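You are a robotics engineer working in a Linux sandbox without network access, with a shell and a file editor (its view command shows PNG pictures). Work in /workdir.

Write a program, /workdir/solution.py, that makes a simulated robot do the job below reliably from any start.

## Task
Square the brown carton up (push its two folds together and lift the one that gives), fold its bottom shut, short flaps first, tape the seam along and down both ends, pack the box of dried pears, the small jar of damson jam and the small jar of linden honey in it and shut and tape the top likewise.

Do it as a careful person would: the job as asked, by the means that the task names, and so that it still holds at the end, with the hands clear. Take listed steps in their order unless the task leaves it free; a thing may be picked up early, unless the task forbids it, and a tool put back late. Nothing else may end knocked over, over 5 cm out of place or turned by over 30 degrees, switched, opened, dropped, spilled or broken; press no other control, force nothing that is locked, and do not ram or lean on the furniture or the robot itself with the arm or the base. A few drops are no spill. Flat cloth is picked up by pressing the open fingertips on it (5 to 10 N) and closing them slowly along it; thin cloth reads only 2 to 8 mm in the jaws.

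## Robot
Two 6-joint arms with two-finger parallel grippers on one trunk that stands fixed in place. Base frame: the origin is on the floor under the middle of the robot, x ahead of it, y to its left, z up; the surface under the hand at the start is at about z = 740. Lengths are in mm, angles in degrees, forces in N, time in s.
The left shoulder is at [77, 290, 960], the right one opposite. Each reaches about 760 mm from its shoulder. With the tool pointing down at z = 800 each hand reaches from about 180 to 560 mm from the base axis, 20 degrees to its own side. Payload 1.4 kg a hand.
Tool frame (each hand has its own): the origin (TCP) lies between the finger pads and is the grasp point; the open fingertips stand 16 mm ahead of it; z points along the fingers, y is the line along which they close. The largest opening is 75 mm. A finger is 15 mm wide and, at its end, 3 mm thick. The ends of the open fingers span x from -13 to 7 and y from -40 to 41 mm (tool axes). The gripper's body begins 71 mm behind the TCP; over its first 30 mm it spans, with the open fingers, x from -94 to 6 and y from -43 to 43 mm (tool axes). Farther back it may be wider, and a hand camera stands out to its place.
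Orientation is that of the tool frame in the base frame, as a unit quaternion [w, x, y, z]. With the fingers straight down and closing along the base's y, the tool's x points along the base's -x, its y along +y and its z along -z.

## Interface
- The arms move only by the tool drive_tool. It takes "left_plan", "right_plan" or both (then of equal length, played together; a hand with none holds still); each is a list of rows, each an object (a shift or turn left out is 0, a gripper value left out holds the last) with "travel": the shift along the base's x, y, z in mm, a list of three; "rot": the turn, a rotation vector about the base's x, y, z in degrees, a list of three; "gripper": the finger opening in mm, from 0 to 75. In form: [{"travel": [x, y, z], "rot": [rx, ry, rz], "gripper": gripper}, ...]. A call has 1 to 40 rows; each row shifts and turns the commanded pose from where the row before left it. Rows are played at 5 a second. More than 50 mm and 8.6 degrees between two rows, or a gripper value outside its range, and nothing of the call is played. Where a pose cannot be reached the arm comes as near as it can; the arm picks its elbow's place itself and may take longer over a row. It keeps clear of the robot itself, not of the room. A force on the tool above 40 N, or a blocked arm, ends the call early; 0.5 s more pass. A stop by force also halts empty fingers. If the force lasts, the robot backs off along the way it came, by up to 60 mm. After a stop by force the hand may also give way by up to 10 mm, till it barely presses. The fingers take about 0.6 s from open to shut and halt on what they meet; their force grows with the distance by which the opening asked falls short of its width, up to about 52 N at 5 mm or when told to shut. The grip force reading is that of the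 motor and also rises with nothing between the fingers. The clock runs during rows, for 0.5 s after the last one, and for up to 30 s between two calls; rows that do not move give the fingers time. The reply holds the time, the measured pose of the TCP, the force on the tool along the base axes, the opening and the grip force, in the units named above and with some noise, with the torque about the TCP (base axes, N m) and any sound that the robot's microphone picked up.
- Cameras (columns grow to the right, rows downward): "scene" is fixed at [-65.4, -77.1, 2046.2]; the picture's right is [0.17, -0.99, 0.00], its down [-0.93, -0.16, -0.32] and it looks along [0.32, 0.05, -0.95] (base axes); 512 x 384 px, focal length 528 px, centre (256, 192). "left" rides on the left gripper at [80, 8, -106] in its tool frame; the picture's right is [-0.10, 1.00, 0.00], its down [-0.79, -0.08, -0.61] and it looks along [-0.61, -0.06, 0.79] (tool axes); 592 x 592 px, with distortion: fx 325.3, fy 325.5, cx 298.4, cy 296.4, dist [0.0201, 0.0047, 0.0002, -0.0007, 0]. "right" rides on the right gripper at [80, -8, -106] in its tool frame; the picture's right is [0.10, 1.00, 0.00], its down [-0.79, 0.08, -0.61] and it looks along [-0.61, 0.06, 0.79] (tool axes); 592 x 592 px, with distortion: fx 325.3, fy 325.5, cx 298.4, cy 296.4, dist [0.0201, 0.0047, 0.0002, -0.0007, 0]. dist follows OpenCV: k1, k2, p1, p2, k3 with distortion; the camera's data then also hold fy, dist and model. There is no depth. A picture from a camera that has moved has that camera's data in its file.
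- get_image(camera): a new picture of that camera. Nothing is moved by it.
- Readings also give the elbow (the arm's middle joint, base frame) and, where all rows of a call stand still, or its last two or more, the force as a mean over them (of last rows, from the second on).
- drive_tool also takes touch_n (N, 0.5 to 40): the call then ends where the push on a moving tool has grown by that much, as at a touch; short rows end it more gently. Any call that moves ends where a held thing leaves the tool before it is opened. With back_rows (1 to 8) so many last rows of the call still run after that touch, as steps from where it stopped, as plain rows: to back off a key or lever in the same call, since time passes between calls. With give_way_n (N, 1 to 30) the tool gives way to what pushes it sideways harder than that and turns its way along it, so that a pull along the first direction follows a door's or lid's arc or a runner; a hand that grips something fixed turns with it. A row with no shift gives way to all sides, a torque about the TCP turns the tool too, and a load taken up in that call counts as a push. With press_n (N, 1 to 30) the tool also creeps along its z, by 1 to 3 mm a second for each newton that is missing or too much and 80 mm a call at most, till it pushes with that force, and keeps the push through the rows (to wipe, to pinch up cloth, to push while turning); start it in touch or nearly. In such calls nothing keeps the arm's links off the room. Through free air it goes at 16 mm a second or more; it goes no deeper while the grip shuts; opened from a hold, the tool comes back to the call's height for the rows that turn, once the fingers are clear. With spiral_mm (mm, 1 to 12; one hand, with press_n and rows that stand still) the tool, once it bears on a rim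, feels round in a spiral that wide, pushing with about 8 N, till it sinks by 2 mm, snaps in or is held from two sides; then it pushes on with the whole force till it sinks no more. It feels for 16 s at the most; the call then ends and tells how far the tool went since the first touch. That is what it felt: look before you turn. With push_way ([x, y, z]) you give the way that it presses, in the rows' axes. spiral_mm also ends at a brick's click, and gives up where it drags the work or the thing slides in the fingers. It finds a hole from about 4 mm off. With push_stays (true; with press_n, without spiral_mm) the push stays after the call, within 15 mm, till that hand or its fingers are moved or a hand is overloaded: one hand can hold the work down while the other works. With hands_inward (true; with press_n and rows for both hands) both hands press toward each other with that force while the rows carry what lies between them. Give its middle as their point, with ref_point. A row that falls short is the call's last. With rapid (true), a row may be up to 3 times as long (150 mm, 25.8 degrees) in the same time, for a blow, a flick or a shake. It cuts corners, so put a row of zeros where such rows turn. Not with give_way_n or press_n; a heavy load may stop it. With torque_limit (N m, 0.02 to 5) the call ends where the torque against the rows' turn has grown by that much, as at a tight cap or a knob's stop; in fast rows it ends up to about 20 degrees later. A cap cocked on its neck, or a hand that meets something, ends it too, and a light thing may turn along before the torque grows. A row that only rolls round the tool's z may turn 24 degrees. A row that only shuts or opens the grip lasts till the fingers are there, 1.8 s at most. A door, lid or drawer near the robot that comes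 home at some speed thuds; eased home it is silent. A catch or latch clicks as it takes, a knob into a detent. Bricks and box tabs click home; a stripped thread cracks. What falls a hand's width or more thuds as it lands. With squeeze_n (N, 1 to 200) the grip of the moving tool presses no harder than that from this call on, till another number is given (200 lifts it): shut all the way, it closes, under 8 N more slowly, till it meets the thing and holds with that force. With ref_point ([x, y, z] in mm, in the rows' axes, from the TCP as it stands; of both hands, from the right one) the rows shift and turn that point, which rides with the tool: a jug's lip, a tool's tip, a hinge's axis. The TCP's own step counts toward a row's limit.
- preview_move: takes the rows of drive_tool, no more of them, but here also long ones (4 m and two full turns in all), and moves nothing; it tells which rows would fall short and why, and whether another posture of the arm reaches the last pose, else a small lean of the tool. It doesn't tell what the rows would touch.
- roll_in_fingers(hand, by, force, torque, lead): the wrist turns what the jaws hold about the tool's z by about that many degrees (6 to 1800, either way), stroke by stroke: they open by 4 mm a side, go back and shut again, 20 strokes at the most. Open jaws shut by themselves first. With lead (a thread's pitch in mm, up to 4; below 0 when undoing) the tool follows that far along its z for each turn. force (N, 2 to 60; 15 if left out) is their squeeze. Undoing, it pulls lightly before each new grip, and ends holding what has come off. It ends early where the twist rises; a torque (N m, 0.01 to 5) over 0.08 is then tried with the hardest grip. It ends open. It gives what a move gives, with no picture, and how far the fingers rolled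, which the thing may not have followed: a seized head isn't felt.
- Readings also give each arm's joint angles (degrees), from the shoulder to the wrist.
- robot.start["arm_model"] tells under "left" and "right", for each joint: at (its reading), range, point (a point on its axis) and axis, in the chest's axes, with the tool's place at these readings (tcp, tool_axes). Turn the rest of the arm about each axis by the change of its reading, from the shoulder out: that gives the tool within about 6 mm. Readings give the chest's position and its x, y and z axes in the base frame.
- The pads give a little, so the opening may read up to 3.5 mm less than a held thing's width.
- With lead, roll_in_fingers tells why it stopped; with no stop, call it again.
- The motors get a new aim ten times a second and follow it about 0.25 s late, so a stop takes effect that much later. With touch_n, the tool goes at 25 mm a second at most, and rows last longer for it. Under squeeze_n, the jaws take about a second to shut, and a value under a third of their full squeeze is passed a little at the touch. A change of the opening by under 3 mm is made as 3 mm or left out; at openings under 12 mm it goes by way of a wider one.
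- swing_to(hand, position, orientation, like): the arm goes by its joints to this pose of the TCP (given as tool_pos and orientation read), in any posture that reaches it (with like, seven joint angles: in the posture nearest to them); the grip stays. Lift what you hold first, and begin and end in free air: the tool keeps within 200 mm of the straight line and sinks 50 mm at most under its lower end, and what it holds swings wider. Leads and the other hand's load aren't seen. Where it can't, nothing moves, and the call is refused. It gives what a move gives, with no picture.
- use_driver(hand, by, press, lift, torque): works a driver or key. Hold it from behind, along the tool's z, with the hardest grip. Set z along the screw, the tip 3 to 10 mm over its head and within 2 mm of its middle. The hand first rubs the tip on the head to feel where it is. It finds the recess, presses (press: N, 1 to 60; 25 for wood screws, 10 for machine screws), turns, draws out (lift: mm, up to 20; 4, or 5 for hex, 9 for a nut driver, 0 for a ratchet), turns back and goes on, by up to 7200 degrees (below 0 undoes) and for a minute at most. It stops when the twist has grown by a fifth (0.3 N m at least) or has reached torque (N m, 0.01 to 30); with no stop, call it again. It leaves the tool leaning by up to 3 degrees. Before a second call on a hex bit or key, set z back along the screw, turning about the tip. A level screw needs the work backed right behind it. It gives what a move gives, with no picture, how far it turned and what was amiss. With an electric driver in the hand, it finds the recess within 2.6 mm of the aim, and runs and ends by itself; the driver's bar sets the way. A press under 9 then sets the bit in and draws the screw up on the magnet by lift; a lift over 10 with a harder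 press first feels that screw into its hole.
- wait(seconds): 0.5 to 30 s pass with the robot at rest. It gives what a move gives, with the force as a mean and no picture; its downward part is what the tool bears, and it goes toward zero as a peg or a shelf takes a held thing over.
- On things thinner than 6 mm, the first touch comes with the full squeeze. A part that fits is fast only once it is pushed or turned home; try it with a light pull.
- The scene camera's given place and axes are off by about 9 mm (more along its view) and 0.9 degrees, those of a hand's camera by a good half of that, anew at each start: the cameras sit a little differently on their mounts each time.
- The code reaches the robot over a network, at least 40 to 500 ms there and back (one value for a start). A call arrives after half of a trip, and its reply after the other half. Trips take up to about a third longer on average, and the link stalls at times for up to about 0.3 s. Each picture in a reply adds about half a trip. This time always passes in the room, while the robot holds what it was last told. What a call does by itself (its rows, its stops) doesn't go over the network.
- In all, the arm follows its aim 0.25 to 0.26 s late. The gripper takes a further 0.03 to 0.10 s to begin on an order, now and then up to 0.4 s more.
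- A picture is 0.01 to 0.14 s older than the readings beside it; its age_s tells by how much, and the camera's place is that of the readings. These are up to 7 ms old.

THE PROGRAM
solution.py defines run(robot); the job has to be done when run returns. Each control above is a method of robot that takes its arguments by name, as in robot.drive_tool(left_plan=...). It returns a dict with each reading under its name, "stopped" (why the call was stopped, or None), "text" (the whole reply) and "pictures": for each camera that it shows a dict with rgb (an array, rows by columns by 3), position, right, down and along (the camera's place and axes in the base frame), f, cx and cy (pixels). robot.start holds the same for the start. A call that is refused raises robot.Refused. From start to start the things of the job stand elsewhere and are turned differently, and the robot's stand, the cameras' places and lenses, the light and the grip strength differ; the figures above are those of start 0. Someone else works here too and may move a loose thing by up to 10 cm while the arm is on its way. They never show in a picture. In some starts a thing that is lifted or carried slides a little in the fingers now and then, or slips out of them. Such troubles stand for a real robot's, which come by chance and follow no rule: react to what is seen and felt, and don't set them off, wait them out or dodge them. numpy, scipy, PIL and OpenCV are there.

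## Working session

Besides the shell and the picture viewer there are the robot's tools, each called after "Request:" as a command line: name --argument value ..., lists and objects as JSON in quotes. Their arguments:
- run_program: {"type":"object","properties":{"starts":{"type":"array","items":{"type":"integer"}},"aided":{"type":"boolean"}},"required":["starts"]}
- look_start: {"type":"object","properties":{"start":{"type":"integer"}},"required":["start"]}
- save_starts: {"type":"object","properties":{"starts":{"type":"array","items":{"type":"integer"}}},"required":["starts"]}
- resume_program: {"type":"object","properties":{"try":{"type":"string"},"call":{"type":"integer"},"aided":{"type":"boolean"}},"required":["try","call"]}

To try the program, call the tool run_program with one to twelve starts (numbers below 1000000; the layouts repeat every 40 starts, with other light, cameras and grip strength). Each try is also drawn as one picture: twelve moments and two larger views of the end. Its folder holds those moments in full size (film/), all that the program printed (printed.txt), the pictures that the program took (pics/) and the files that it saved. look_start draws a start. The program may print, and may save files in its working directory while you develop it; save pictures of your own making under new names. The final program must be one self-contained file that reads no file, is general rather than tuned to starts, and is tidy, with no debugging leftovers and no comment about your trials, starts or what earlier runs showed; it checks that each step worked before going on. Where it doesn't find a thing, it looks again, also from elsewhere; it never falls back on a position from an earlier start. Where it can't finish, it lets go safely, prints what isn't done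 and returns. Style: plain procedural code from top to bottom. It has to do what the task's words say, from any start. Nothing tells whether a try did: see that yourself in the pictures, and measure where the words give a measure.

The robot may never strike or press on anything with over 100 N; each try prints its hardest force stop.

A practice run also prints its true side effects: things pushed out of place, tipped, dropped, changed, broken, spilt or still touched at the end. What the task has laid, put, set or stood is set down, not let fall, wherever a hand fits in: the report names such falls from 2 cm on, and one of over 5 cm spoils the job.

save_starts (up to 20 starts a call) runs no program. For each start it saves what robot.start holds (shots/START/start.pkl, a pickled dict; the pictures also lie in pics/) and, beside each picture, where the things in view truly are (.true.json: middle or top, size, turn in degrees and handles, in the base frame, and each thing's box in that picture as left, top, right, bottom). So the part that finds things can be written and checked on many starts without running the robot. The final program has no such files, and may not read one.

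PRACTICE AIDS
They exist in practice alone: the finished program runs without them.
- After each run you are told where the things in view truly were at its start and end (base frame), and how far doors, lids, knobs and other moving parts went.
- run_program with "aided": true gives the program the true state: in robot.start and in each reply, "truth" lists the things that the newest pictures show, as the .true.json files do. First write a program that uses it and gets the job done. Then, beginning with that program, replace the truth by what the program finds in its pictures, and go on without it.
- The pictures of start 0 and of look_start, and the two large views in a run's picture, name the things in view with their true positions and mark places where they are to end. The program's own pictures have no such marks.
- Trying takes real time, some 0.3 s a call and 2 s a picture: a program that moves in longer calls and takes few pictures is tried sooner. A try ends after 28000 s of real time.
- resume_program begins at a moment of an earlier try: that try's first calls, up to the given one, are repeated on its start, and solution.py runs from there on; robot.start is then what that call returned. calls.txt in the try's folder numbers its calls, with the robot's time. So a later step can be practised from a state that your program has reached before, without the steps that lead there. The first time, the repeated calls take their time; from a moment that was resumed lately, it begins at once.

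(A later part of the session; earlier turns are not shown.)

```bash
cd /workdir && cat dev/c.py dev/dbg.py
```

```text
# ---------------------------------------------------------------- finding things

BOARD = 3.7
LID = [drum(22.5, 60, 72)]
PEARS = [block((-50, 50), (-22.5, 22.5), (0, 60))]
BOX = "box of dried pears"
GOODS = {BOX: ("green", PEARS), "jar of damson jam": ("red", LID), "jar of linden honey": ("yellow", LID)}
GUN = [block((-153, -23), (-29, -7), (14, 44)), drum(38, 53, 54) + vec(38, 7.5, 0)]  # its red handle and hub
ROOM = {"white": {}, "clear": TABLE + 130}


def ramp(value, low, high):
    return np.clip((value - low) / (high - low), 0, 1)


def hues(view):
    """For each pixel: red against green, green against blue, and brightness, as logarithms."""
    level = np.log(cv2.GaussianBlur(np.float32(view["rgb"]), (0, 0), 0.8) + 8)
    return np.dstack([level[..., 0] - level[..., 1], level[..., 1] - level[..., 2], level[..., 1]])


def sample(view, image, points):
    """An image's values at the pixels of some points, and which of these the view shows."""
    spots, depth = pixels(view, points)
    rows, columns = view["open"].shape
    c, r = np.int32(spots[..., 0].clip(0, columns - 1) + 0.5), np.int32(spots[..., 1].clip(0, rows - 1) + 0.5)
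    return image[r, c], view["open"][r, c] & (depth > 30) & (c % (columns - 1) > 0) & (r % (rows - 1) > 0)


def table_grid(z):
    x, y = np.mgrid[140:800:4.0, -800:560:4.0]
    return np.dstack([x, y, np.full_like(x, z)])


def balance(views):
    """Note the hue that the bare table has in each camera."""
    for camera in {view["camera"] for view in views}:
        samples = [sample(view, hues(view), table_grid(TABLE)[55:110, 80:280]) for view in views if view["camera"] == camera]
        seen = np.vstack([values[shown & (values[..., 2] < 5.5)] for values, shown in samples])
        seen = seen[np.argsort(seen[:, 0] + seen[:, 1])]
        ROOM["white"][camera] = np.median(seen[len(seen) // 8:len(seen) * 3 // 8], axis=0)


def tint(view, colour):
    """How surely each pixel has a colour, from 0 to 1."""
    a, b, light = np.moveaxis(hues(view) - ROOM["white"][view["camera"]], 2, 0)
    if colour == "card":
        return ramp(a + b, 0.14, 0.28) * ramp(a, 0.03, 0.09) * ramp(a - b, 0.35, 0.2)
    if colour == "green":
        return ramp(b - a, 0.15, 0.3) * ramp(-a - 0.15 * b, -0.02, 0.03)
    if colour == "red":
        return ramp(a - b, 0.15, 0.45)
    if colour == "yellow":
        return ramp(b - 2 * a, 0.04, 0.17) * ramp(b, 0.12, 0.28) * np.maximum(ramp(a + 0.15 * b, -0.02, 0.03), view["rgb"][..., 0] > 245)
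    return ramp(np.hypot(a, b), 0.22, 0.14) * ramp(light, -1.0, -0.7)


def plan_view(views, colour, z):
    """A map of the level z: above 0 where the views agree that it has the colour, below 0 where they deny it."""
    grid, votes, count = table_grid(z), 0, 0.5
    for view in views:
        values, shown = sample(view, tint(view, colour), grid)
        votes, count = votes + shown * (2 * values - 1), count + shown
    return np.float32(votes / count)


def on_table(solids, pose):
    return placed(solids, vec(pose[0], pose[1], TABLE), turn(UP, pose[2]))


def spot_of(pose, offset=(0, 0, 0)):
    """A point given in the axes of a thing that lies at a pose (x, y, turn) on the table."""
    return vec(pose[0], pose[1], TABLE) + turn(UP, pose[2]) @ offset


def search(views, colour, solids, turns, allowed):
    """The rough pose on the table where these solids of a colour fit best; `allowed` picks among places."""
    votes = plan_view(views, colour, TABLE + max(solid[:, 2].max() for solid in solids) - 4)
    grid, best = table_grid(TABLE), []
    for angle in turns:
        stamp = np.zeros((121, 121), np.float32)
        for solid in placed(solids, 0, turn(UP, angle)):
            cv2.fillConvexPoly(stamp, cv2.convexHull(np.int32(solid[:, 1::-1] * 4 + 960)), 1, shift=4)
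        ring = cv2.dilate(stamp, np.ones((15, 15))) - cv2.dilate(stamp, np.ones((7, 7)))
        score = cv2.filter2D(votes, -1, stamp / stamp.sum()) - cv2.filter2D(votes.clip(0), -1, ring / ring.sum())
        score[~allowed(grid)] = -9
        best.append((score.max(), *grid.reshape(-1, 3)[score.argmax(), :2], angle))
    return vec(*max(best)[1:])


def fit(views, colour, shape, guess, steps):
    """Vary a shape's numbers until its outline covers a colour best; gives them and the share of it with that colour."""
    x, crops = vec(*guess), []
    reach = (np.vstack(shape(x))[:, None] + block((-50, 50), (-50, 50), (-10, 30))).reshape(-1, 3)
    for view in views:
        c, r, width, height = cv2.boundingRect(outline(view, [reach]))
        if width > 10 and height > 10:
            sure, shown = (np.float32(image[r:r + height, c:c + width]) for image in (tint(view, colour), view["open"]))
            around = cv2.blur(sure * shown, (25, 25)) / (cv2.blur(shown, (25, 25)) + 1e-3)
            crops.append((view, (c, r), np.dstack([(sure - 0.15 - 0.7 * around) * shown, sure * shown, shown])))

    def cover(x):
        solids, total = shape(x), np.zeros(3)
        for view, corner, layers in crops:
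            mask = outline(view, solids, corner, layers.shape[:2])
            total += np.array(cv2.mean(layers, mask)[:3]) * cv2.countNonZero(mask)
        return total

    ways = np.diag(steps)[np.flatnonzero(steps)]
    for scale in (1.5, -1, 0.5):
        simplex = scale * np.eye(len(ways) + 1, len(ways), -1)
        x = x + minimize(lambda y: -cover(x + y @ ways)[0], simplex[0], method="Nelder-Mead",
                         options={"initial_simplex": simplex, "xatol": 0.05, "fatol": np.inf, "maxfev": 400}).x @ ways
    best = cover(x)
    return x, best[1] / (best[2] + 30)


def carton_solids(corner=90, upper=(0, 0, 0, 0), lower=(0, 0, 0, 0)):
    """The carton's walls and flaps round its middle, x along the seam and z through the tube.

    `corner` is the angle between the walls; the flaps' angles go round from the long one at -y."""
    lean = 70 * turn(UP, corner) @ X
    corners, solids = [-100 * X - lean, 100 * X - lean, 100 * X + lean, -100 * X + lean], []
    for i in range(4):
        a, b, half = corners[i], corners[(i + 1) % 4], (50.5, 46.5)[i % 2]
        along = unit(b - a)
        out = vec(along[1], -along[0], 0)
        solids.append(a + block((0, length(b - a)), (0, BOARD), (-half, half)) @ [along, out, UP])
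        for end, angle in ((UP, np.radians(upper[i])), (-UP, np.radians(lower[i]))):
            axes = [along, out * np.cos(angle) + end * np.sin(angle), end * np.cos(angle) - out * np.sin(angle)]
            solids.append(a + half * end + block((2, length(b - a) - 2), (0, BOARD), (0, 70)) @ axes)
    return solids


def lying_solids(corner):
    """The open tube on a long wall, round the middle of that wall's underside."""
    R = turn(X, 90)
    return placed(carton_solids(corner), R @ turn(UP, corner) @ X * 70 + BOARD * UP, R)


FLAT = placed(lying_solids(2), -70 * X, np.eye(3))


def near(point, distance):
    return lambda grid: np.hypot(grid[..., 0] - point[0], grid[..., 1] - point[1]) < distance


def inside_table(points, rim):
    x, y = points[..., 0], points[..., 1]
    return (x > ROOM["near"] + rim) & (y > ROOM["right"] + rim) & (y < ROOM["left"] - rim)


def against_table(view):
    """The view without the pixels that look past the table at the floor, which may be as brown as the card."""
    sights = np.dstack([(np.indices(view["open"].shape[::-1]).T - view["centre"]) / view["f"], view["open"] * 0 + 1]) @ view["axes"].T
    ends = view["place"] + sights * (TABLE - view["place"][2]) / sights[..., 2:].clip(-9, -0.05)
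    return dict(view, open=view["open"] & (inside_table(ends, 4) | (sights[..., 2] > -0.4)))


def find_flat(views):
    """The pose of the flat carton; its x leads from the end with the short wall on top to that with the long one."""
    views = [against_table(view) for view in views]
    guess = search(views, "card", FLAT, range(0, 180, 5), lambda grid: inside_table(grid, 30))
    pose, share = fit(views, "card", lambda x: on_table(FLAT, x), guess, (6, 6, 2))
    if share < 0.8:
        return None
    slits = []
    for end in (-1, 1):
        strip = block(30 * end + np.arange(-12, 13), np.r_[-110:-55:4, 58:112:4], (11,))
        light = [sample(view, hues(view)[..., 2], on_table([strip], pose)[0].reshape(25, -1, 3)) for view in views]
        slits.append(np.hstack([(values - values.mean(0))[:, shown.all(0)] for values, shown in light] + [np.zeros((25, 1))]).mean(1).min())
    return vec(pose[0], pose[1], wrap(pose[2] + (0 if slits[0] < slits[1] else 180)))


def find_gun(views):
    guess = search(views, "red", GUN, range(0, 360, 6), lambda grid: inside_table(grid, 40))
    pose, share = fit(views, "red", lambda x: on_table(GUN, x), guess, (5, 5, 3))
    return vec(pose[0], pose[1], wrap(pose[2])) if share > 0.6 else None


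def find_good(views, name, allowed=None):
    """The pose of one of the things to be packed, anywhere on the table unless `allowed` says where."""
    colour, solids = GOODS[name]

    def anywhere(grid):
        on_gun = near(spot_of(ROOM["gun"], 30 * X), 80)(grid) | near(spot_of(ROOM["gun"], -90 * X), 80)(grid)
        return inside_table(grid, 0) & ~on_gun & (allowed(grid) if allowed else True)

    turns = range(0, 180, 10) if solids is PEARS else (0,)
    guess = search(views, colour, solids, turns, anywhere)
    pose, share = fit(views, colour, lambda x: on_table(solids, x), guess, (5, 5, 5 if solids is PEARS else 0))
    return pose if share > 0.42 else None


def find_edges(views, points):
    """Note the table's near and side edges, and how far ahead the foot of what stands at its back begins."""
    bare, grid = plan_view(views, "table", TABLE) > 0, table_grid(TABLE)
    first = max([0, *np.flatnonzero(bare[:70, 75:275].mean(1) < 0.12) + 1])
    ROOM["near"] = grid[first, 0, 0]
    beyond = grid[0, bare[first:].sum(0) < 8, 1]
    ROOM["left"], ROOM["right"] = min([*beyond[beyond > 250], 500.0]), max([*beyond[beyond < -450], -800.0])
    x, y, z = points.T
    tall = (x > 480) & (np.abs(y + 100) < 400) & (z > TABLE + 90) & (z < TABLE + 280)
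    ROOM["back"] = np.percentile((x - 0.65 * (z - TABLE))[tall], 10) if tall.sum() > 10 else 700.0


def find_lying(views, guess, corner):
    """The pose of the tube that lies on a long wall, and the angle between its walls."""
    views = [against_table(view) for view in views]
    fits = [fit(views, "card", lambda x: on_table(lying_solids(x[3]), x), (*guess, start), (8, 8, 3, 6)) for start in corner]
    x, share = max(fits, key=lambda found: found[1])
    dbg_fit('lying',x,share)
    return (x[:3], x[3]) if share > 0.8 else None


def standing_solids(flaps, upright, corner=90):
    """The carton on its shut bottom, or bottom up on the edges of its open top flaps."""
    return placed(carton_solids(corner, flaps, (90 * upright,) * 4), (54.2 if upright else 120.5) * UP, np.eye(3))


def find_standing(views, guess, flaps, upright):
    """The pose of the standing carton, from guesses of it and of the angles of its upper flaps."""
    def shape(x):
        return on_table(standing_solids(x[4:].clip(-40, 90), upright, x[3]), x)

    views, shear = [against_table(view) for view in views], 0 if upright else 4
    x, share = fit(views, "card", shape, (*guess, 90, *flaps), (12, 12, 5, shear, 0, 0, 0, 0))
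    x, share = fit(views, "card", shape, x, (0, 0, 0, 0, 10, 10, 10, 10))
    x, share = fit(views, "card", shape, x, (3, 3, 2, shear, 0, 0, 0, 0))
    dbg_fit('standing',x,share)
    return x[:3] if share > 0.85 else None


def flap_angles(views, pose, hinge):
    """How far the right and the left long flap are folded in: the angles at which their rims lie on edges in the views."""
    angles = np.arange(-20, 93, 2)
    rim = np.vstack([block(range(-90, 91, 10), (2,), (70,)), block((-98, 98), (2,), range(30, 70, 8))])
    rims = np.array([on_table([rim * (1, side, 1) @ turn(X, -side * angle) + (0, 70 * side, hinge) for angle in angles], pose) for side in (-1, 1)])
    score = 0
    for view in views:
        edges = cv2.dilate(np.hypot(*np.gradient(hues(view)[..., 2])), np.ones((3, 3)))
        values, shown = sample(view, ramp(edges, 0.015, 0.05), rims)
        score = score + np.where(shown, values, 0.3).mean(2)
    return angles[cv2.blur(score, (3, 1)).argmax(1)]


def find_held_gun(view, gun):
    """The foot and the axes of the gun in the right hand's axes, from a guess of them; None if it is not there."""
    arm = ARM["right"]

    def held(x):
        R = twist(vec(0, *x[3:]))
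        return x[:3] + R @ gun[0], R @ gun[1]

    x, share = fit([view], "red", lambda x: placed(placed(GUN, *held(x)), arm["p"], arm["R"]), np.zeros(5), (4, 1, 4, 3, 1))
    return held(x) if share > 0.8 else None


def tape_seen(views, pose, hinge):
    """For each of eight stretches of the seam on top, whether a view shows it more orange than the card beside it."""
    points = on_table([block(range(-88, 89, 25), (-45, -12, 12, 45), (hinge + BOARD,))], pose)[0].reshape(8, 4, 3)
    samples = [sample(view, hues(view)[..., :2].sum(2), points) for view in views]
    return np.any([(warmth @ (-0.5, 0.5, 0.5, -0.5) > 0.27) & shown.all(1) for warmth, shown in samples], axis=0)


import os,time,pickle,sys,traceback,builtins
np.set_printoptions(precision=1,suppress=True,linewidth=170)
TR={};DRY=False;SHOTS=[]
class Spy:
    def __init__(s,robot):
        s.r=robot;s.start=robot.start;s.Refused=robot.Refused;s.n=0;s.t=0;s.log=[];s.k=0
        s.upd(robot.start)
    def upd(s,r):
        if 'truth' in r:
            for t in TR.values(): t['old']=True
            for t in r['truth']: TR[t['name'].replace('brown carton ','')]=dict(t)
    def __getattr__(s,name):
        def f(**kw):
            r=getattr(s.r,name)(**kw);s.n+=1;s.upd(r)
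            if 'time_s' in r:
                s.t=r['time_s']
                extra=[l for l in r['text'].split('\n') if not l.startswith(('left_','right_','chest','time_s','truth','stops so far')) and 'joints allow' not in l]
                if extra and not DRY: print('   !',s.n,' | '.join(extra)[:260])
            s.log.append((s.n,name,{k:v for k,v in r.items() if k!='pictures'},{h:dict(ARM[h]) for h in ARM}))
            return r
        return f
def tr():
    o=[]
    for n,t in TR.items():
        if t.get('old'): continue
        if n=='brown carton': o.insert(0,'C%s y%d t%s'%([int(x) for x in t['centre']],t['yaw'],t.get('tilt')))
        elif 'now' in t: o+=[''.join(w[0] for w in n.replace('back','K').split()[:2])+'%d'%t['now']]*(abs(t['now'])>2.5 and n not in('back wall','right wall') and not('bottom' in n and TR.get('brown carton',{'centre':[0,0,999]})['centre'][2]<800 and t['now']>88))
    return ' '.join(sorted([x for x in o if x[2:]!='0'],key=lambda s:(s[0]!='C',s[1],s[0])))
_take=take
def take(robot,camera):
    v=_take(robot,camera)
    if not DRY:
        d={k:x for k,x in v.items() if not(isinstance(x,np.ndarray) and x.size>100) and k!='maps'}
        d.update(png=cv2.imencode('.png',v['rgb'])[1],openp=np.packbits(v['open']),n=robot.n,truth={k:dict(t) for k,t in TR.items()},arm={h:dict(ARM[h]) for h in ARM},by=[f.name for f in traceback.extract_stack()][-6:-1])
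        SHOTS.append(d)
    return v
def snap(robot,label,cams=('scene',)):
    for c in cams:
        g=take(robot,c);robot.k+=1
        cv2.imwrite('s%02d_%s_%s.png'%(robot.k,label,c[0]),g['rgb'][:,:,::-1])
    print(robot.n,label,tr())
def st(h):
    a=ARM[h];g=a['goal'];f=lambda v:','.join('%d'%round(x) for x in v);return '%s e%s F%s g%.0f'%(h[0].upper(),f(where(h,g['spot'])-g['p']-g['R']@g['spot']),f(a['force']),a['gap'])
KEEP=['ARM','TR','ROOM']
def mark(robot,name,**kw):
    pause(robot,0.5);kw['t']=robot.t
    pickle.dump(({k:globals()[k] for k in KEEP if k in globals()},kw,robot.n),open('mark_%s.pkl'%name,'wb'));print('MARK',name,'call',robot.n,'t=%d'%robot.t,tr())
def restore(robot,path):
    g,kw,robot.n=pickle.load(open('/workdir/runs/'+path,'rb'))
    for k in g: globals()[k].update(g[k])
    if not DRY and 'time_s' in robot.start: note(robot.start)
    return kw
def print(*a):
    t=' '.join(str(x) for x in a)
    if DRY: builtins.print(t)
    else: open('out.txt','a').write(t+'\n')
_run=globals().get('run')
def run(robot):
    robot=Spy(robot);ROBOT[:]=[robot]
    if 'time_s' in robot.start:
        note(robot.start)
        for h in ARM: start_afresh(h)
    try: main(robot)
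    except Exception: print(' '.join('%s line %d'%(f.name,f.lineno) for f in traceback.extract_tb(sys.exc_info()[2])),repr(sys.exc_info()[1]))
    print('END call',robot.n,'t=%d'%robot.t,'cpu=%d'%time.process_time())
    pickle.dump(robot.log,open('log.pkl','wb'));pickle.dump(SHOTS,open('shots.pkl','wb'))
def standing(sign=1):
    t=TR['brown carton'];W=turn(UP,t['yaw']);c=vec(*t['centre'])+sign*72*W[:,1];c[2]=0;return [c,W]
def resumed(robot):
    """find the mark that fits a resumed start"""
    import glob
    if DRY:
        f=sorted(glob.glob('/workdir/runs/*/mark_%s.pkl'%os.environ.get('M','*')),key=os.path.getmtime)[-1];kw=restore(robot,f[14:]);kw['name']=f.split('mark_')[1][:-4]
        globals().update(find_standing=lambda v,g,f,u:(g,90,f),find_gun=lambda v:ROOM['gun'],find_good=lambda v,n,a=None:ROOM[n],settle=lambda *a:None,check_gun=lambda r:None,grip=lambda r,h,o,s=200:o or(21 if s==200 else 44));return kw
    if robot.start.get('time_s',1)==0: return None
    for f in sorted(glob.glob('/workdir/runs/*/mark_*.pkl'),key=os.path.getmtime)[::-1]:
        g,kw,n=pickle.load(open(f,'rb'))
        if 'ROOM' in g and all(length(g['ARM'][h]['read'][0]-robot.start[h+'_tool_pos'])<0.45 for h in ARM) and abs(kw.get('t',robot.start['time_s'])-robot.start['time_s'])<0.45:
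            kw=restore(robot,f[14:]);kw['name']=f.split('mark_')[1][:-4];print('resumed',f[14:]);return kw
    raise Exception('no mark')
def dbg(*a): print(ROBOT[0].n,*a,st('left'),st('right'),tr())
ROBOT=[]
def tpose():
    t=TR['brown carton'];up=t['tilt']>45 and t['centre'][2]<830
    ws=[vec(*TR[n]['centre']) for n in('brown carton','back wall')];c=(ws[0]+ws[1])/2
    return vec(c[0],c[1],wrap(bearing(ws[1]-ws[0]),180)-90)
def true_standing(T):
    a,b=vec(*T['brown carton']['centre']),vec(*T['back wall']['centre']);c=(a+b)/2;up=c[2]<830;k='top' if up else 'bottom'
    yaw=wrap(T['brown carton']['yaw']+70,180)-70;W=turn(UP,yaw)
    fl=[0]*4
    for n in('front','right','back','left'):
        t=T.get(f'{n} {k} flap')
        if t:
            s,m,_=W.T@(vec(*t['centre'])-c);i=(2 if m>0 else 0) if n in('front','back') else (1 if s>0 else 3);fl[i]=t['now']
    return vec(c[0],c[1],yaw),(bearing(b-a)-yaw)%180,vec(*fl),up
def gunerr(pose=None,hinge=0):
    t=TR['red tape gun'];a=ARM['right']
    if pose is not None: return turn(UP,-pose[2])@(where('right',a['goal']['spot'])-spot_of(pose,hinge*UP))
    if t.get('old'): return '-'
    c,h=(a['R'].T@(vec(*p)-a['p']) for p in(t['centre'],t['handles'][0]));return (c+(c-h)*141.5/93)[::2]
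```

```bash
cd /workdir && cat dev/e.py dev/g.py dev/h.py
```

```text
# ---------------------------------------------------------------- standing the carton up and folding its flaps

HINGE = {False: 171.0, True: 105.0}                  # height of the upper long flaps' folds: bottom up, upright
OPEN, CREASED, FOLDED, SHUT = (0, 0, 0, 0), (0, 25, 0, 25), (50, 88, 50, 88), (90, 90, 90, 90)
ALONG = {1: -52, -1: 30}                             # where along the seam the hands hold the left and right long flap shut


def work_pose():
    """Where the carton stands to be folded and taped: its seam points at the left shoulder."""
    return vec(ROOM["work"], -70, -55)


def stand_up(robot):
    """Pinch the upper bottom flap of the lying tube, lift it onto its far edge and ease it down on its top flaps."""
    pose, goal = square_up(robot), work_pose()
    start, end = spot_of(pose, 121 * Y), spot_of(goal, -73 * Y)

    def arc(tilt, way, dip, lift=0, depth=12, opening=None):
        A = turn(UP, 90 + np.interp(way, (0.3, 1), (pose[2], goal[2])))
        tip = (1 - way) * start + way * end + A @ turn(Y, tilt) @ vec(depth - 241, 0, 145.5) + lift * UP
        return at(tip, A @ turn(Y, dip) @ frame(X, -Y), opening)

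    path = first_fit("right", ([arc(0, 0, dip, 8, -14, 60), arc(0, 0, dip), arc(15, 0.03, dip), arc(30, 0.15, max(dip, 40))]
                               for dip in (35, 42, 49)), 3)
    travel(robot, right=path[0], left=resting("left"))
    go(robot, right=path[1], speed=50, exact=True)
    if grip(robot, "right", 0, 30) < 0.9:
        raise Trouble("the upper flap was not taken hold of")
    go(robot, right=path[2:] + [arc(45, 0.35, 49), arc(56, 0.6, 55, 7), arc(56, 1, 56, 7)], speed=60, spin=20)
    go(robot, right=arc(56, 1, 56, -3), speed=20)
    grip(robot, "right", 13)
    go(robot, right=[arc(tilt, 1, dip, 0, 20) for tilt, dip in ((56, 56), (68, 62), (79, 67), (90, 70))], speed=45)
    grip(robot, "right", 40)
    go(robot, right=backed(ARM["right"]["goal"], 50), speed=60)
    dbg('stood')
    look_standing(robot, False, OPEN, goal)


def look_standing(robot, upright, flaps, guess=None):
    """The pose of the standing carton; the views are kept for further checks."""
    guess = ROOM["carton"] if guess is None else guess
    for aside in (-20, 0, 20):
        ROOM["views"] = look(robot, spot_of(guess, 0.8 * HINGE[upright] * UP), 420, 56, None, aside, TABLE + HINGE[upright] + 100)
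        seen = find_standing(ROOM["views"], guess, flaps, upright)
        if seen is not None:
            ROOM["carton"] = seen
            return seen
    raise Trouble("the carton was not found again")


def shift_carton(robot, upright, flaps, goal, slack=0):
    """Slide the open carton by its right long flap until it stands at a goal; gives its pose."""
    pose, top = look_standing(robot, upright, flaps), HINGE[upright] + 70
    for attempt in range(5):
        error = vec(*(goal - pose)[:2], wrap(goal[2] - pose[2], 180))
        if length(error[:2]) < 13 + slack + 3 * attempt and abs(error[2]) < 4 + slack + attempt:
            return goal - error
        path = first_fit("right", ([at(spot_of(p, (20, -72, top - 24)), tool(p[2] + 180, dip)) for p in np.linspace(goal - error, goal, 6)]
                                   for dip in around(90, 50, 114)), 12)
        travel(robot, TABLE + top + 30, right=moved(path[0], 40 * UP, 50), left=resting("left"))
        go(robot, right=path[0], speed=60, exact=True)
        grip(robot, "right", 0)
        go(robot, right=dragging(path, upright) + path[-1:], speed=60, spin=20)
        dbg('shifted')
        grip(robot, "right", 40)
        go(robot, right=moved(path[-1], 40 * UP), speed=80)
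        pose = look_standing(robot, upright, flaps, goal)
    raise Trouble("the carton could not be slid into place")


def turn_carton(robot, upright, goal):
    """Turn and slide the shut carton, with a fingertip on two corners of its top, until it stands at a goal."""
    pose = look_standing(robot, upright, SHUT)
    for attempt in range(8):
        if length((goal - pose)[:2]) < 15 + 2 * attempt and abs(goal[2] - pose[2]) < 5 + attempt:
            return pose
        course = np.linspace(pose, (*goal[:2], pose[2] + np.clip(goal[2] - pose[2], -65, 65)), 7)
        steer(robot, course, max(block((-82, 82), (-52, 52), (HINGE[upright] + BOARD,)), key=lambda tip: spot_of(course[3], tip)[1]),
              7 if upright else 4)
        pose = look_standing(robot, upright, SHUT, course[-1])
    raise Trouble("the carton could not be turned")


def crease_short(robot, pose, hinge, end):
    """Bend a short flap in a pinch, as a push on a new fold would shove or flatten the carton."""
    def pinch(angle, reach=44, opening=None, force=0):
        F = turn(UP, pose[2]) @ turn(Y, -end * angle)
        return at(spot_of(pose, (100 * end, -6, hinge - 4)) + F @ vec(2 * end, 0, reach), F @ tool(90, 64), opening, -force * UP)

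    travel(robot, TABLE + hinge + 105, right=pinch(0, 95, 45), left=resting("left"))
    go(robot, right=pinch(0), speed=60, exact=True)
    if grip(robot, "right", 0) < 0.9:
        raise Trouble("a short flap was not taken hold of")
    dbg('pinched',ARM['right']['gap'])
    go(robot, right=[pinch(angle, force=3) for angle in (8, 22, 38, 54)], spin=16)
    pause(robot, 4)
    go(robot, right=[pinch(42), pinch(30)], spin=16)
    grip(robot, "right", 25)
    go(robot, right=pinch(25, 100), speed=70)


def on_short(pose, hinge, end, angle, reach=55, force=0):
    """A fingertip on the outside of the near (-1) or far (1) short flap."""
    F = turn(UP, pose[2]) @ turn(Y, -end * angle)
    more = np.clip(angle / 70, 0, 1)
    R = tool(pose[2] + 112 + 26 * more, 33 + 7 * more, 65 + 37 * more) if end > 0 else tool(pose[2], 38 + 12 * max(more, hinge == HINGE[True]))
    return at(spot_of(pose, (100 * end, -8 - 8 * end, hinge - 4)) + F @ vec(7 * end, 0, reach), R, 0 if end > 0 else 72, -end * force * F @ X)


def on_long(pose, hinge, side, along, angle, force=0, reach=None):
    """A fingertip on the outside of the left (1) or right (-1) long flap."""
    F = turn(UP, pose[2]) @ turn(X, side * angle)
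    R = tool(pose[2] - 28, 54 if hinge == HINGE[True] else 38, -20) if side > 0 else tool(pose[2] + 90, 82 - max(angle, 0) / 5, 90)
    tip = vec(0, 8 * side, reach or np.interp(angle, (50, 90), (56, 50)))
    return at(spot_of(pose, (along, 70 * side, hinge)) + F @ tip, R, 0, -side * force * F @ Y)


def astride(pose, hinge, angle, opening, up, inside, force=0, along=-68):
    """The left fingers either side of the left long flap, the inner one on the near short flap."""
    F = turn(UP, pose[2]) @ turn(X, angle)
    return at(spot_of(pose, (along, 70, hinge)) + F @ vec(0, -inside, up), F @ tool(0, 24), opening, -force * UP, (0, -opening / 2, 16))


def against(holder, w):
    """A step in which one hand pushes while the other holds the carton against it."""
    held = ARM[holder]["goal"]
    return {hand: moved(held, push=held["push"] * UP - 0.8 * w["push"] * (X + Y)) if hand == holder else w for hand in ARM}


def push_long(robot, pose, hinge, side, along, angle, end):
    """Push a long flap on from an angle, never far ahead of where it has got to, and the harder the more it lags."""
    hand, holder = tuple(ARM)[::side]
    force = 2
    for _ in range(16):
        aim = min(angle + 14, end + 8)
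        both(robot, against(holder, on_long(pose, hinge, side, along, aim, force)), speed=40)
        _, out, up = turn(UP, -pose[2]) @ (where(hand) - spot_of(pose, (0, 70 * side, hinge)))
        reached = bearing((up, -side * out)) + 8
        if reached > end:
            dbg('pushed',round(force,1))
            return
        angle, force = max(angle, reached), np.clip(force + 0.2 * (aim - reached), 0, 12)
    raise Trouble("a long flap did not fold")


def fold_shorts(robot, pose, hinge):
    """Fold both short flaps in, and bend the left long flap over their edges in a pinch, to keep them down."""
    def shorts(*how):
        return {"left": on_short(pose, hinge, -1, *how), "right": on_short(pose, hinge, 1, *how)}

    travel(robot, TABLE + hinge + 100, **shorts(-20, 58))
    both(robot, *[shorts(angle, 55, force) for angle, force in ((-3, 0), (20, 0), (45, 3), (80, 4), (110, 4))], speed=40)
    dbg('shorts')
    pause(robot, 3)
    both(robot, shorts(97, 48, 3), speed=40)
    go(robot, left=[on_short(pose, hinge, -1, 60), on_short(pose, hinge, -1, 25, 85), astride(pose, hinge, 0, 50, 90, 14)], speed=80)
    go(robot, left=astride(pose, hinge, 0, 50, 50, 14), speed=60, exact=True)
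    go(robot, left=[astride(pose, hinge, *step) for step in ((10, 50, 25, 13), (12, 50, -2, 14, 3), (25, 30, 2, 10, 3), (35, 10, 4, 4, 3),
                                                           (42, 0, 7, 0, 3), (48, 0, 8, 0, 4))], speed=30, spin=12)
    dbg('rolled')
    if ARM["left"]["gap"] < 0.9:
        raise Trouble("the left long flap was not taken hold of")
    pause(robot, 3)


def shut_right(robot, pose, hinge, pinched):
    """Let go of the far short flap and push the right long flap shut, at first across from the left hand if that pinches."""
    go(robot, right=[on_short(pose, hinge, 1, 70, 48), on_short(pose, hinge, 1, 10, 70)], speed=60)
    travel(robot, TABLE + hinge + 100, right=on_long(pose, hinge, -1, -35 if pinched else ALONG[-1], -20))
    dbg('beside')
    if pinched:
        go(robot, left=astride(pose, hinge, 40, 0, 8, 0, 5), spin=12)
        push_long(robot, pose, hinge, -1, -35, -8, 58)
        go(robot, right=[on_long(pose, hinge, -1, *step) for step in ((-35, 50), (-35, 12), (ALONG[-1], 12))], speed=50)
    push_long(robot, pose, hinge, -1, ALONG[-1], 30 if pinched else -8, 82)
    both(robot, against("left", on_long(pose, hinge, -1, ALONG[-1], 94, 10)), speed=40)
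    dbg('right shut')


def fold_flaps(robot, pose, upright, right, left):
    """Press all four flaps shut for a while, going on from the angles that the right and the left long flap have."""
    hinge = HINGE[upright]
    if right > 40 or left > 16:
        path = [on_long(pose, hinge, -1, ALONG[-1], angle, force) if right > 40 else on_short(pose, hinge, 1, angle, 48, force / 3)
                for angle, force in ((20, 0), (50, 0), (75, 4), (95, 10))]
        travel(robot, TABLE + hinge + 100, right=path[0], left=resting("left"))
        go(robot, right=path, speed=40)
    else:
        fold_shorts(robot, pose, hinge)
        # A taped bottom holds the carton askew, so that the right flap gets past the short ones only once they lie flat.
        if not upright:
            shut_right(robot, pose, hinge, True)
        go(robot, left=astride(pose, hinge, 29, 0, 11, 0), spin=15)
        grip(robot, "left", 24)
        go(robot, left=[astride(pose, hinge, 26, 24, up, 10) for up in (14, 100)], speed=60)
        right, left = 0 if upright else 90, 22
    outside = [on_long(pose, hinge, 1, ALONG[1], left - 22, 0, reach) for reach in (92, 56)]
    travel(robot, TABLE + hinge + 88, False, left=outside[0])
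    go(robot, left=outside[1], speed=60)
    dbg('out')
    push_long(robot, pose, hinge, 1, ALONG[1], left - 2, 82)
    both(robot, against("right", on_long(pose, hinge, 1, ALONG[1], 92, 9 if right > 40 else 15)), speed=40)
    dbg('left shut')
    if right <= 40:
        shut_right(robot, pose, hinge, False)
    pause(robot, 6)
    go(robot, **{hand: [on_long(pose, hinge, s, ALONG[s], angle) for angle in (85, 55, 20)] for hand, s in SIDE.items()}, speed=45)


def fold(robot, upright):
    """Fold the flaps that are on top, the short ones first, so that they stay more than half shut."""
    for end in (1, -1):
        if ("creased", upright, end) not in ROOM:
            crease_short(robot, shift_carton(robot, upright, OPEN, work_pose(), 25), HINGE[upright], end)
            ROOM["creased", upright, end] = True
    if ("begun", upright) not in ROOM:
        pose = shift_carton(robot, upright, CREASED, work_pose())
        ROOM["begun", upright] = True
        fold_flaps(robot, pose, upright, 0, 0)
    for _ in range(3):
        pose = look_standing(robot, upright, FOLDED)
        angles = flap_angles(ROOM["views"], pose, HINGE[upright])
        dbg('flaps',angles)
        if min(angles) > 40:
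            return
        fold_flaps(robot, shift_carton(robot, upright, CREASED, work_pose()) if angles[0] < 12 else pose, upright, *angles)
    raise Trouble("the long flaps do not stay folded")


# ---------------------------------------------------------------- turning the carton over and packing it

# The fingertips' gap to the carton, their height, their roll together and against each other, and their push.
SOMERSAULT = ((28, 210, 0, 0, 0), (22, 73, 0, 0, 0), (6, 73, 0, 0, 0), (0, 73, 0, 0, 2), (0, 73, 0, 0, 7), (0, 150, 0, 0, 7),
              (0, 150, 70, 0, 7), (0, 150, 70, 25, 7), (0, 140, 65, -10, 7), (0, 118, 65, 0, 7), (0, 104, 65, 0, 5),
              (0, 104, 65, 0, 0), (28, 108, 65, 0, 0), (28, 210, 65, 0, 0))


def turn_over(robot):
    """Lift the bottom-up carton by a fingertip low on each end, so that it swings upright, and set it down."""
    pose = turn_carton(robot, False, vec(ROOM["work"], -60, -94))

    def options(hand):
        s = SIDE[hand]
        inward = s * turn(UP, pose[2]) @ X
        for aside, dip in sorted(itertools.product(range(0, 31, 6), range(8, 29, 4)), key=length):
            path = [at(spot_of(pose, height * UP) - (104 + away) * inward, tool(bearing(inward) + s * aside, dip, s * (roll - 85) + rub), 0, force * inward)
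                    for away, height, roll, rub, force in SOMERSAULT]
            if min(map(hand_room, path)) > 8:
                yield path

    paths = {hand: first_fit(hand, options(hand), 12) for hand in ARM}
    travel(robot, TABLE + HINGE[False] + 40, **{hand: path[1] for hand, path in paths.items()})
    for left, right in zip(paths["left"][2:], paths["right"][2:]):
        go(robot, left, right, speed=45, spin=25)
        dbg_flip()
    pose = look_standing(robot, True, OPEN)
    if tape_seen(ROOM["views"], pose, HINGE[False]).sum() > 4:
        raise Trouble("the carton did not swing upright")


def put_in(robot, pose, name, end):
    """Stand one of the goods on the carton's floor: a jar at either end (-1, 1), or the box across the middle (0)."""
    rest(robot, "right")
    park(robot, name, True)
    grasp = pick(robot, name, lambda place: packing_grasps(name, place))
    if grasp is None:
        raise Trouble("the %s is out of reach" % name)
    inside = at(spot_of(pose, (62 * end, 0 if end else -8, 2 * BOARD)), tool(pose[2] + 90 + 90 * end, 90), spot=grasp["spot"])
    high = TABLE + HINGE[True] + 160
    go(robot, left=moved(grasp, 80 * UP), speed=100)
    go(robot, left=over_to("left", raised("left", inside, high - 10), high), speed=120, exact=True)
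    for height in (120, 70, 15):
        go(robot, left=moved(inside, height * UP), speed=70, exact=True)
    go(robot, left=moved(inside, -3 * UP), speed=25)
    dbg('down')
    let_go(robot, "left", 56)
    go(robot, left=moved(inside, 135 * UP), speed=80)


def lies_inside(robot, pose, name):
    """Whether a look from above shows one of the goods in the carton."""
    def within(grid):
        return (np.abs((grid - spot_of(pose)) @ turn(UP, pose[2]))[..., :2] < (95, 65)).all(-1)

    seen = find_good(look(robot, spot_of(pose, 60 * UP), 340, 82, ("left",)), name, within)
    dbg_inside(name,seen)
    return seen is not None and within(spot_of(seen))


def pack(robot, name, end):
    ROOM["clear"] = TABLE + HINGE[True] + 100
    pose = shift_carton(robot, True, OPEN, vec(ROOM["work"], 20, -126), 8 * abs(end))
    if ("carried", name) not in ROOM or not lies_inside(robot, pose, name):
        ROOM["carried", name] = True
        put_in(robot, pose, name, end)
        if not lies_inside(robot, pose, name):
            raise Trouble("the %s is not seen in the carton" % name)
    ROOM[name] = None


# ---------------------------------------------------------------- the job

def free_hands(robot):
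    """Let go of the carton, put back what a hand carries, and draw both hands back."""
    for hand in sorted(ARM, key=lambda hand: ARM[hand]["load"][0]) * 2:
        arm = ARM[hand]
        try:
            pause(robot, 0.5)
            start_afresh(hand)
            if arm["load"][0] and arm["gap"] > 12:
                go(robot, **{hand: first_fit(hand, ([moved(backed(arm["goal"], far), 15 * UP)] for far in (130, 80, 30)))}, speed=60)
                travel(robot, TABLE + (210 if hand == "left" else 150), **{hand: moved(arm["taken"], 20 * UP)})
                go(robot, **{hand: moved(arm["taken"])}, speed=25)
                let_go(robot, hand, 60)
            elif where(hand)[2] < TABLE + 260 and where(hand)[1] * SIDE[hand] < 300:
                grip(robot, hand, min(arm["gap"] + 20, 75))
                go(robot, **{hand: first_fit(hand, ([backed(arm["goal"], far)] for far in (45, 25, 0)))}, speed=60)
            arm["load"] = (0, TIP)
            travel(robot, TABLE + 270, False, **{hand: resting(hand)})
        except (Trouble, robot.Refused) as trouble:
            print("The %s hand could not be drawn back: %s." % (hand, trouble))


def tidy_up(robot):
    move_gun(robot, ROOM["home"])
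    rest(robot, *ARM)


STEPS = [("finding the things", survey),
         ("making room", make_room),
         ("squaring the carton up", stand_up),
         ("folding the bottom", fold, False),
         ("taping one half of the bottom", tape, False, False),
         ("taping the other half of the bottom", tape, False, True),
         ("turning the carton over", turn_over),
         *[("packing the " + name, pack, name, end) for name, end in zip(GOODS, (0, -1, 1))],
         ("folding the top", fold, True),
         ("taping one half of the top", tape, True, False),
         ("taping the other half of the top", tape, True, True),
         ("putting the tape gun back", tidy_up)]


def carry_out(robot, title, step, *details):
    """Do a step, and begin it anew after a mishap; gives whether it worked."""
    for _ in range(3):
        try:
            step(robot, *details)
            return True
        except (Trouble, robot.Refused) as trouble:
            print("Trouble in %s: %s." % (title, trouble))
            dbg_trouble()
            free_hands(robot)
            if any(arm["load"][0] for arm in ARM.values()):
                break
    return False


def run(robot):
    note(robot.start)
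    for hand in ARM:
        start_afresh(hand)
    for done, step in enumerate(STEPS):
        if not carry_out(robot, *step):
            print("Not done: %s." % ", ".join(title for title, *_ in STEPS[done:]))
            return
    print("The carton is packed, shut and taped.")
```

```bash
cd /workdir && cat runs/077_start36/out.txt | cut -c1-220 | head -80; cat tmp/t52.py; cat tmp/L.py
```

```text
resumed 076_start36/mark_m3.pkl
230 pick gun [ 401. -590.  -11.] err [-2.4  1. ]
246 standing [419 -83 -53  88] 0.95 err [-1.5  0.2 -0. ] 
260 pick gun [ 417. -448.   54.] err [-0.2 -2.9]
261 gun [190.7  25.5  -3.9] [197.5 -10.4] L e-1,-3,1 F-3,0,-1 g75 R e-6,5,-8 F-2,2,1 g22 C[361, -124, 861] y-53 t90 Kb52 fb52 lb88 rb88 lw87
264 gun [185.8  24.8   5.9] [191.  -6.] L e0,-3,1 F-2,0,-1 g75 R e-10,4,-6 F4,-2,-4 g22 C[361, -124, 861] y-53 t90 Kb52 fb52 lb88 rb88 lw87
268 held L e2,0,0 F0,1,20 g54 R e-9,3,-6 F3,-1,-3 g22 C[361, -124, 861] y-53 t90 Kb87 fb90 lb90 rb90 lw87
   ! 275 heard: rip
275 end 1 [127.4  -0.9 -10.7] L e3,0,1 F0,1,18 g54 R e4,-6,-3 F-3,0,-6 g22 C[361, -124, 861] y-53 t90 Kb88 fb90 lb90 rb90 lw87
   ! 276 heard: snap
278 end 1 [126.6  -2.7 -12.5] L e3,1,1 F-1,1,17 g55 R e2,-7,-4 F-4,0,-5 g22 C[361, -124, 861] y-53 t90 Kb88 fb90 lb90 rb90 lw87
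281 end 1 [125.5  -3.7 -11.4] L e2,0,1 F-1,2,18 g55 R e0,-7,-3 F-3,0,-5 g22 C[360, -124, 861] y-53 t90 Kb88 fb90 lb90 rb90 lw87
285 seam [-34.5  -2.3  15.3] L e0,0,0 F-2,1,12 g55 R e-14,15,-1 F3,0,2 g22 C[363, -123, 861] y-53 t90 Kb90 fb90 lb90 rb90 Kt2 lw87
288 cut [-14.8  -3.3  27. ] L e0,0,0 F0,1,13 g55 R e-3,-1,7 F-5,-2,1 g22 C[363, -122, 861] y-53 t90 Kb90 fb90 lb90 rb90 Kt3 lw87
291 gun [185.6  27.6   6.4] [191.6  -9.8] L e3,-1,-3 F0,0,-1 g55 R e-13,3,-4 F2,-1,-3 g22 C[367, -129, 861] y-53 t90 Kb52 fb52 lb88 rb88 lw87
304 standing [426 -92 -53  88] 0.97 err [-0.7 -4.1 -0.1] 
308 taped [0 0 0 0 0 0 0 0] L e0,-2,0 F1,-1,-1 g75 R e-8,6,-10 F0,1,-2 g75 C[367, -129, 861] y-53 t90 Kb52 fb52 lb88 rb88 lw87
Trouble in taping one half of the bottom: the tape did not stick all along.
308 tape line 1505 L e0,-2,0 F1,-1,-1 g75 R e-8,6,-10 F0,1,-2 g75 C[367, -129, 861] y-53 t90 Kb52 fb52 lb88 rb88 lw87
320 standing [425 -90 -53  89] 0.96 err [-1.7 -1.7 -0. ] 
331 pick gun [ 423. -437.   58.] err [-9.3  0.6]
332 gun [192.   26.5   2.5] [200.8  -4.5] L e5,0,0 F-3,1,-2 g75 R e1,-1,-2 F4,-2,0 g22 C[367, -129, 861] y-53 t90 Kb52 fb52 lb88 rb88 lw87
335 gun [190.1  26.3   0.6] [192.7   0.2] L e5,0,1 F-2,0,-2 g75 R e-5,2,-4 F2,-2,-3 g22 C[367, -129, 861] y-53 t90 Kb52 fb52 lb88 rb88 lw87
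338 held L e1,1,1 F0,0,18 g54 R e-3,2,-4 F4,-2,-3 g22 C[367, -129, 861] y-53 t90 Kb88 fb90 lb90 rb90 lw87
345 end 0 [125.9  -0.9  -8.1] L e1,0,2 F0,1,18 g54 R e3,-5,0 F-4,1,-5 g22 C[366, -129, 861] y-53 t90 Kb89 fb90 lb90 rb90 lw87
348 end 0 [127.2   1.5  -4.8] L e1,-1,1 F-2,2,17 g55 R e5,-5,3 F-4,1,-4 g22 C[366, -129, 861] y-53 t90 Kb89 fb90 lb90 rb90 lw87
351 end 0 [131.    2.2  -2.8] L e1,-1,1 F0,2,17 g55 R e8,-8,5 F-3,0,-4 g22 C[366, -129, 861] y-53 t90 Kb89 fb90 lb90 rb90 lw87
   ! 352 heard: rip
   ! 353 heard: rip, rip
   ! 355 heard: rip
355 seam [-24.1  -5.4  14.7] L e-3,3,0 F-3,1,14 g55 R e-10,5,-1 F4,0,1 g22 C[366, -130, 861] y-53 t90 Kb90 fb90 lb90 rb90 lw87
   ! 356 heard: rip
358 cut [-10.1  -2.8  22.4] L e-2,3,0 F-1,2,13 g55 R e0,-5,2 F-4,-2,1 g22 C[368, -128, 861] y-53 t90 Kb90 fb90 lb90 rb90 lw87
   ! 359 heard: snap
361 gun [191.6  27.8   0.5] [193.7  -1. ] L e4,-2,1 F0,-1,-2 g55 R e0,0,3 F0,0,-2 g22 C[368, -129, 861] y-53 t90 Kb90 fb90 lb90 rb90 lw87
372 standing [426 -92 -53  88] 0.97 err [-1.9 -3.1 -0.1] 
376 taped [0 0 1 1 1 1 1 0] L e5,-5,9 F0,0,-1 g75 R e4,-4,3 F2,1,2 g75 C[368, -129, 861] y-53 t90 Kb90 fb90 lb90 rb90 lw87
Trouble in taping one half of the bottom: the tape did not stick all along.
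376 tape line 1505 L e5,-5,9 F0,0,-1 g75 R e4,-4,3 F2,1,2 g75 C[368, -129, 861] y-53 t90 Kb90 fb90 lb90 rb90 lw87
388 standing [426 -91 -53  89] 0.95 err [-1.3 -2.6 -0.2] 
399 pick gun [ 428. -451.   54.] err [-8.7  1.2]
400 gun [193.6  23.8   3.1] [199.1  -1.2] L e7,3,1 F-3,0,-1 g75 R e1,0,1 F0,-1,4 g22 C[368, -129, 861] y-53 t90 Kb90 fb90 lb90 rb90 lw87
403 gun [193.2  20.9  -3.6] [191.4   5.9] L e7,2,1 F-3,1,-2 g75 R e-3,2,-4 F2,-2,-3 g22 C[368, -129, 861] y-53 t90 Kb90 fb90 lb90 rb90 lw87
405 held L e-10,7,0 F-1,2,21 g55 R e-2,1,-5 F3,-2,-3 g22 C[369, -129, 861] y-53 t90 Kb90 fb90 lb90 rb90 lw87
   ! 412 heard: rip
412 end 1 [128.    2.7  -6.6] L e-10,8,1 F-4,4,19 g55 R e7,-5,1 F-4,2,-4 g22 C[369, -129, 861] y-53 t90 Kb90 fb90 lb90 rb90 lw87
   ! 413 heard: snap
415 end 1 [128.3   3.1  -4.1] L e-10,8,1 F-3,3,20 g55 R e7,-5,4 F-2,1,-4 g22 C[369, -129, 861] y-53 t90 Kb90 fb90 lb90 rb90 lw87
418 end 1 [129.1   2.9  -2.5] L e-10,7,1 F-2,2,21 g55 R e8,-6,5 F-3,1,-4 g22 C[369, -129, 861] y-53 t90 Kb90 fb90 lb90 rb90 lw87
   ! 419 heard: rip, rip
   ! 420 heard: rip, rip
   ! 422 heard: rip
422 seam [-22.3  -6.7  10.5] L e-5,5,-1 F-4,3,12 g55 R e-10,3,-6 F3,0,0 g22 C[369, -129, 861] y-53 t90 Kb90 fb90 lb90 rb90 lw87
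425 cut [-11.1  -2.8  23.5] L e-3,5,0 F-1,2,11 g55 R e-1,-4,3 F-6,-1,1 g22 C[371, -128, 861] y-53 t90 Kb90 fb90 lb90 rb90 Kt3 lw87
   ! 426 heard: snap
428 gun [193.7  22.9  -0. ] [191.2   2.8] L e4,-1,2 F-1,1,-1 g55 R e-1,1,2 F1,0,-3 g22 C[371, -129, 861] y-53 t90 Kb90 fb90 lb90 rb90 lw87
439 standing [428 -92 -53  89] 0.97 err [-2.4 -3.6  0.1] 
439 taped [0 0 1 1 1 1 1 1] L e7,4,1 F-5,0,-2 g75 R e2,-9,2 F2,0,2 g75 C[371, -129, 861] y-53 t90 Kb90 fb90 lb90 rb90 lw87
MARK m4 call 440 t=870 C[371, -129, 861] y-53 t90 Kb90 fb90 lb90 rb90 lw87
444 standing [428 -91 127  89] 0.96 err [-2.  -3.4  0.1] 
455 standing [414 -76  62  87] 0.95 err [-2.1 -2.1 -0.5] 
466 standing [418 -80  -2  87] 0.97 err [-2.2 -2.9  1. ] 
478 standing [418 -76 -54  89] 0.97 err [-1.8 -0.9  0.3] 
489 pick gun [ 429. -451.   52.] err [-9.5  2.6]
490 gun [192.8  24.8   3.7] [198.7  -0.4] L e5,4,-1 F3,0,0 g75 R e2,0,2 F-1,1,4 g22 C[479, -35, 861] y126 t90 Kb90 fb90 lb90 rb90 lw87
493 gun [193.2  19.6  -3.9] [191.1   9. ] L e5,4,0 F2,0,1 g75 R e-6,2,-3 F2,-2,-2 g22 C[479, -35, 861] y126 t90 Kb90 fb90 lb90 rb90 lw87
498 held L e-9,6,0 F-2,4,22 g55 R e-5,2,-4 F2,-2,-3 g22 C[481, -35, 861] y126 t90 Kb90 fb90 lb90 rb90 lw87
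504 end 0 [131.3   3.7  -7.2] L e-10,6,0 F-2,2,21 g55 R e10,-7,1 F-3,1,-4 g22 C[481, -35, 861] y126 t90 Kb90 fb90 lb90 rb90 lw87
507 end 0 [130.2   2.   -7.7] L e-10,6,0 F-1,2,21 g55 R e8,-7,0 F-2,0,-4 g22 C[481, -35, 861] y126 t90 Kb90 fb90 lb90 rb90 lw87
510 end 0 [130.1   2.2  -6.2] L e-9,6,0 F-3,3,21 g55 R e8,-7,2 F-3,1,-4 g22 C[481, -35, 861] y126 t90 Kb90 fb90 lb90 rb90 lw87
   ! 511 heard: rip
   ! 512 heard: rip
   ! 514 heard: rip
514 seam [-20.6  -6.    9.2] L e-4,0,0 F-2,1,13 g55 R e-9,2,-7 F2,-1,1 g22 C[481, -35, 861] y126 t90 Kb90 fb90 lb90 rb90 lw87
517 cut [-13.7  -2.7  23.8] L e-2,1,0 F0,2,13 g55 R e-2,-2,4 F-5,-1,2 g22 C[483, -34, 861] y126 t90 Kb90 fb90 lb90 rb90 lw87
   ! 518 heard: snap
520 gun [194.   20.8  -3.9] [190.7   6.3] L e3,-4,-1 F1,0,-1 g55 R e-1,2,-1 F0,0,-1 g22 C[482, -35, 861] y126 t90 Kb90 fb90 lb90 rb90 lw87
530 standing [419 -76 -54  90] 0.97 err [-3.  -1.6  0.1] 
534 taped [1 1 1 1 1 1 1 0] L e6,-2,6 F0,1,-2 g75 R e4,-6,3 F1,0,2 g75 C[482, -35, 861] y126 t90 Kb90 fb90 lb90 rb90 lw87
Trouble in taping the other half of the bottom: the tape did not stick all along.
from L import *
# true roller place in carton axes, from truth
def show(run,a,b):
    Lg=pickle.load(open(glob.glob(f'../runs/{run}*')[0]+'/log.pkl','rb'));T={}
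    for n,name,r,A in Lg:
        N={t['name'].replace('brown carton ',''):t for t in r.get('truth',[])};T.update(N)
        if a<=n<=b and 'time_s' in r and 'red tape gun' in N:
            p,_,_,up=true_standing(T);W=turn(UP,p[2]);loc=lambda x:W.T@(vec(*x)-spot_of(p,HINGE[up]*UP));g=N['red tape gun'];c,h=loc(g['centre']),loc(g['handles'][0]);ARM.update(A);note(r)
            d=c-h;pitch=-bearing(d[::2])+np.degrees(np.arctan2(18,93));yaw=np.degrees(np.arcsin(d[1]/93));ro=c+turn(Y,pitch)@vec(141.5,d[1]*1.52,-50.5)
            print(n,'true roller',ro.round(),'pitch %d lean %d'%(pitch,yaw),'read',loc(where('right',ARM['right']['goal']['spot'])).round(),'F',(W.T@ARM['right']['force']).round(),*re.findall('rip|snap',r['text'].split('heard')[-1] if 'heard' in r['text'] else ''))
if __name__=='__main__':
    for i in range(1,len(sys.argv),3): show(sys.argv[i],int(sys.argv[i+1]),int(sys.argv[i+2]))
# load dev modules for offline work:  from L import *
import os,glob,pickle,json,sys,time
for _f in 'abcdefgh':
    if os.path.exists(f'/workdir/dev/{_f}.py'): exec(compile(open(f'/workdir/dev/{_f}.py').read(),f'/workdir/dev/{_f}.py','exec'))
np.set_printoptions(precision=1,suppress=True,linewidth=170)
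def shots(run):
    S=pickle.load(open(glob.glob(f'/workdir/runs/{run}')[0]+'/shots.pkl','rb'))
    for d in S:
        d['rgb']=cv2.imdecode(d.pop('png'),1);h,w=d['rgb'].shape[:2];d['open']=np.unpackbits(d['openp'])[:h*w].reshape(h,w)>0;d['maps']={}
    return S
def draw(view,solids,col=(0,255,0),im=None):
    im=view['rgb'][:,:,::-1].copy() if im is None else im
    for s in solids:
        p,d=pixels(view,s)
        if d.min()>10: cv2.polylines(im,[cv2.convexHull(np.int32(p*16))],True,col,1,cv2.LINE_AA,4)
    return im
def grid(ims,cols,scale=1,out='/workdir/tmp/m.png'):
    ims=[cv2.resize(i if i.ndim==3 else cv2.cvtColor(i,8),None,fx=scale,fy=scale,interpolation=cv2.INTER_AREA if scale<1 else cv2.INTER_CUBIC) for i in ims]
    h=max(i.shape[0] for i in ims);w=max(i.shape[1] for i in ims)
    ims=[np.pad(i,((0,h-i.shape[0]),(0,w-i.shape[1]),(0,0))) for i in ims];ims+=[ims[0]*0]*(-len(ims)%cols)
    cv2.imwrite(out,np.vstack([np.hstack(ims[i:i+cols]) for i in range(0,len(ims),cols)]))
def text(im,t): im=np.ascontiguousarray(im);cv2.putText(im,str(t),(4,22),0,0.7,(0,255,255),2);return im
def surveyed(run):
    S=shots(run);ARM.update(S[min(13,len(S)-1)]['arm']);V=S[:12]
    for v in V: v['place'],v['axes']=camera_pose(v)
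    return V,S[11]['truth']
def layout(s):
    T={}
    for c in('scene','left','right'):
        for t in json.load(open(f'/workdir/shots/{s}/pics/000_{c}.true.json'))['things']: T[t['name'].replace('brown carton ','')]=t
    return T
def surveyed(run,k=16):
    S=shots(run);ARM.update(S[min(k,len(S)-1)]['arm']);V=S[:16]
    L=pickle.load(open(glob.glob(f'/workdir/runs/{run}')[0]+'/log.pkl','rb'));ARM.update(L[-1][3])
    for v in V: v['place'],v['axes']=camera_pose(v)
    balance(V);return V,S
def room(run):
    f=sorted(glob.glob(f'/workdir/runs/{run}/mark_*'),key=os.path.getmtime)[-1];g,kw,n=pickle.load(open(f,'rb'));ROOM.update(g['ROOM']);ARM.update(g['ARM']);return kw
def true_standing(T):
    a,b=vec(*T['brown carton']['centre']),vec(*T['back wall']['centre']);c=(a+b)/2;up=c[2]<830;k='top' if up else 'bottom'
    yaw=wrap(T['brown carton']['yaw']+70,180)-70;W=turn(UP,yaw)
    fl=[0]*4
    for n in('front','right','back','left'):
        t=T.get(f'{n} {k} flap')
        if t:
            s,m,_=W.T@(vec(*t['centre'])-c);i=(2 if m>0 else 0) if n in('front','back') else (1 if s>0 else 3);fl[i]=t['now']
    return vec(c[0],c[1],yaw),(bearing(b-a)-yaw)%180,vec(*fl),up
```

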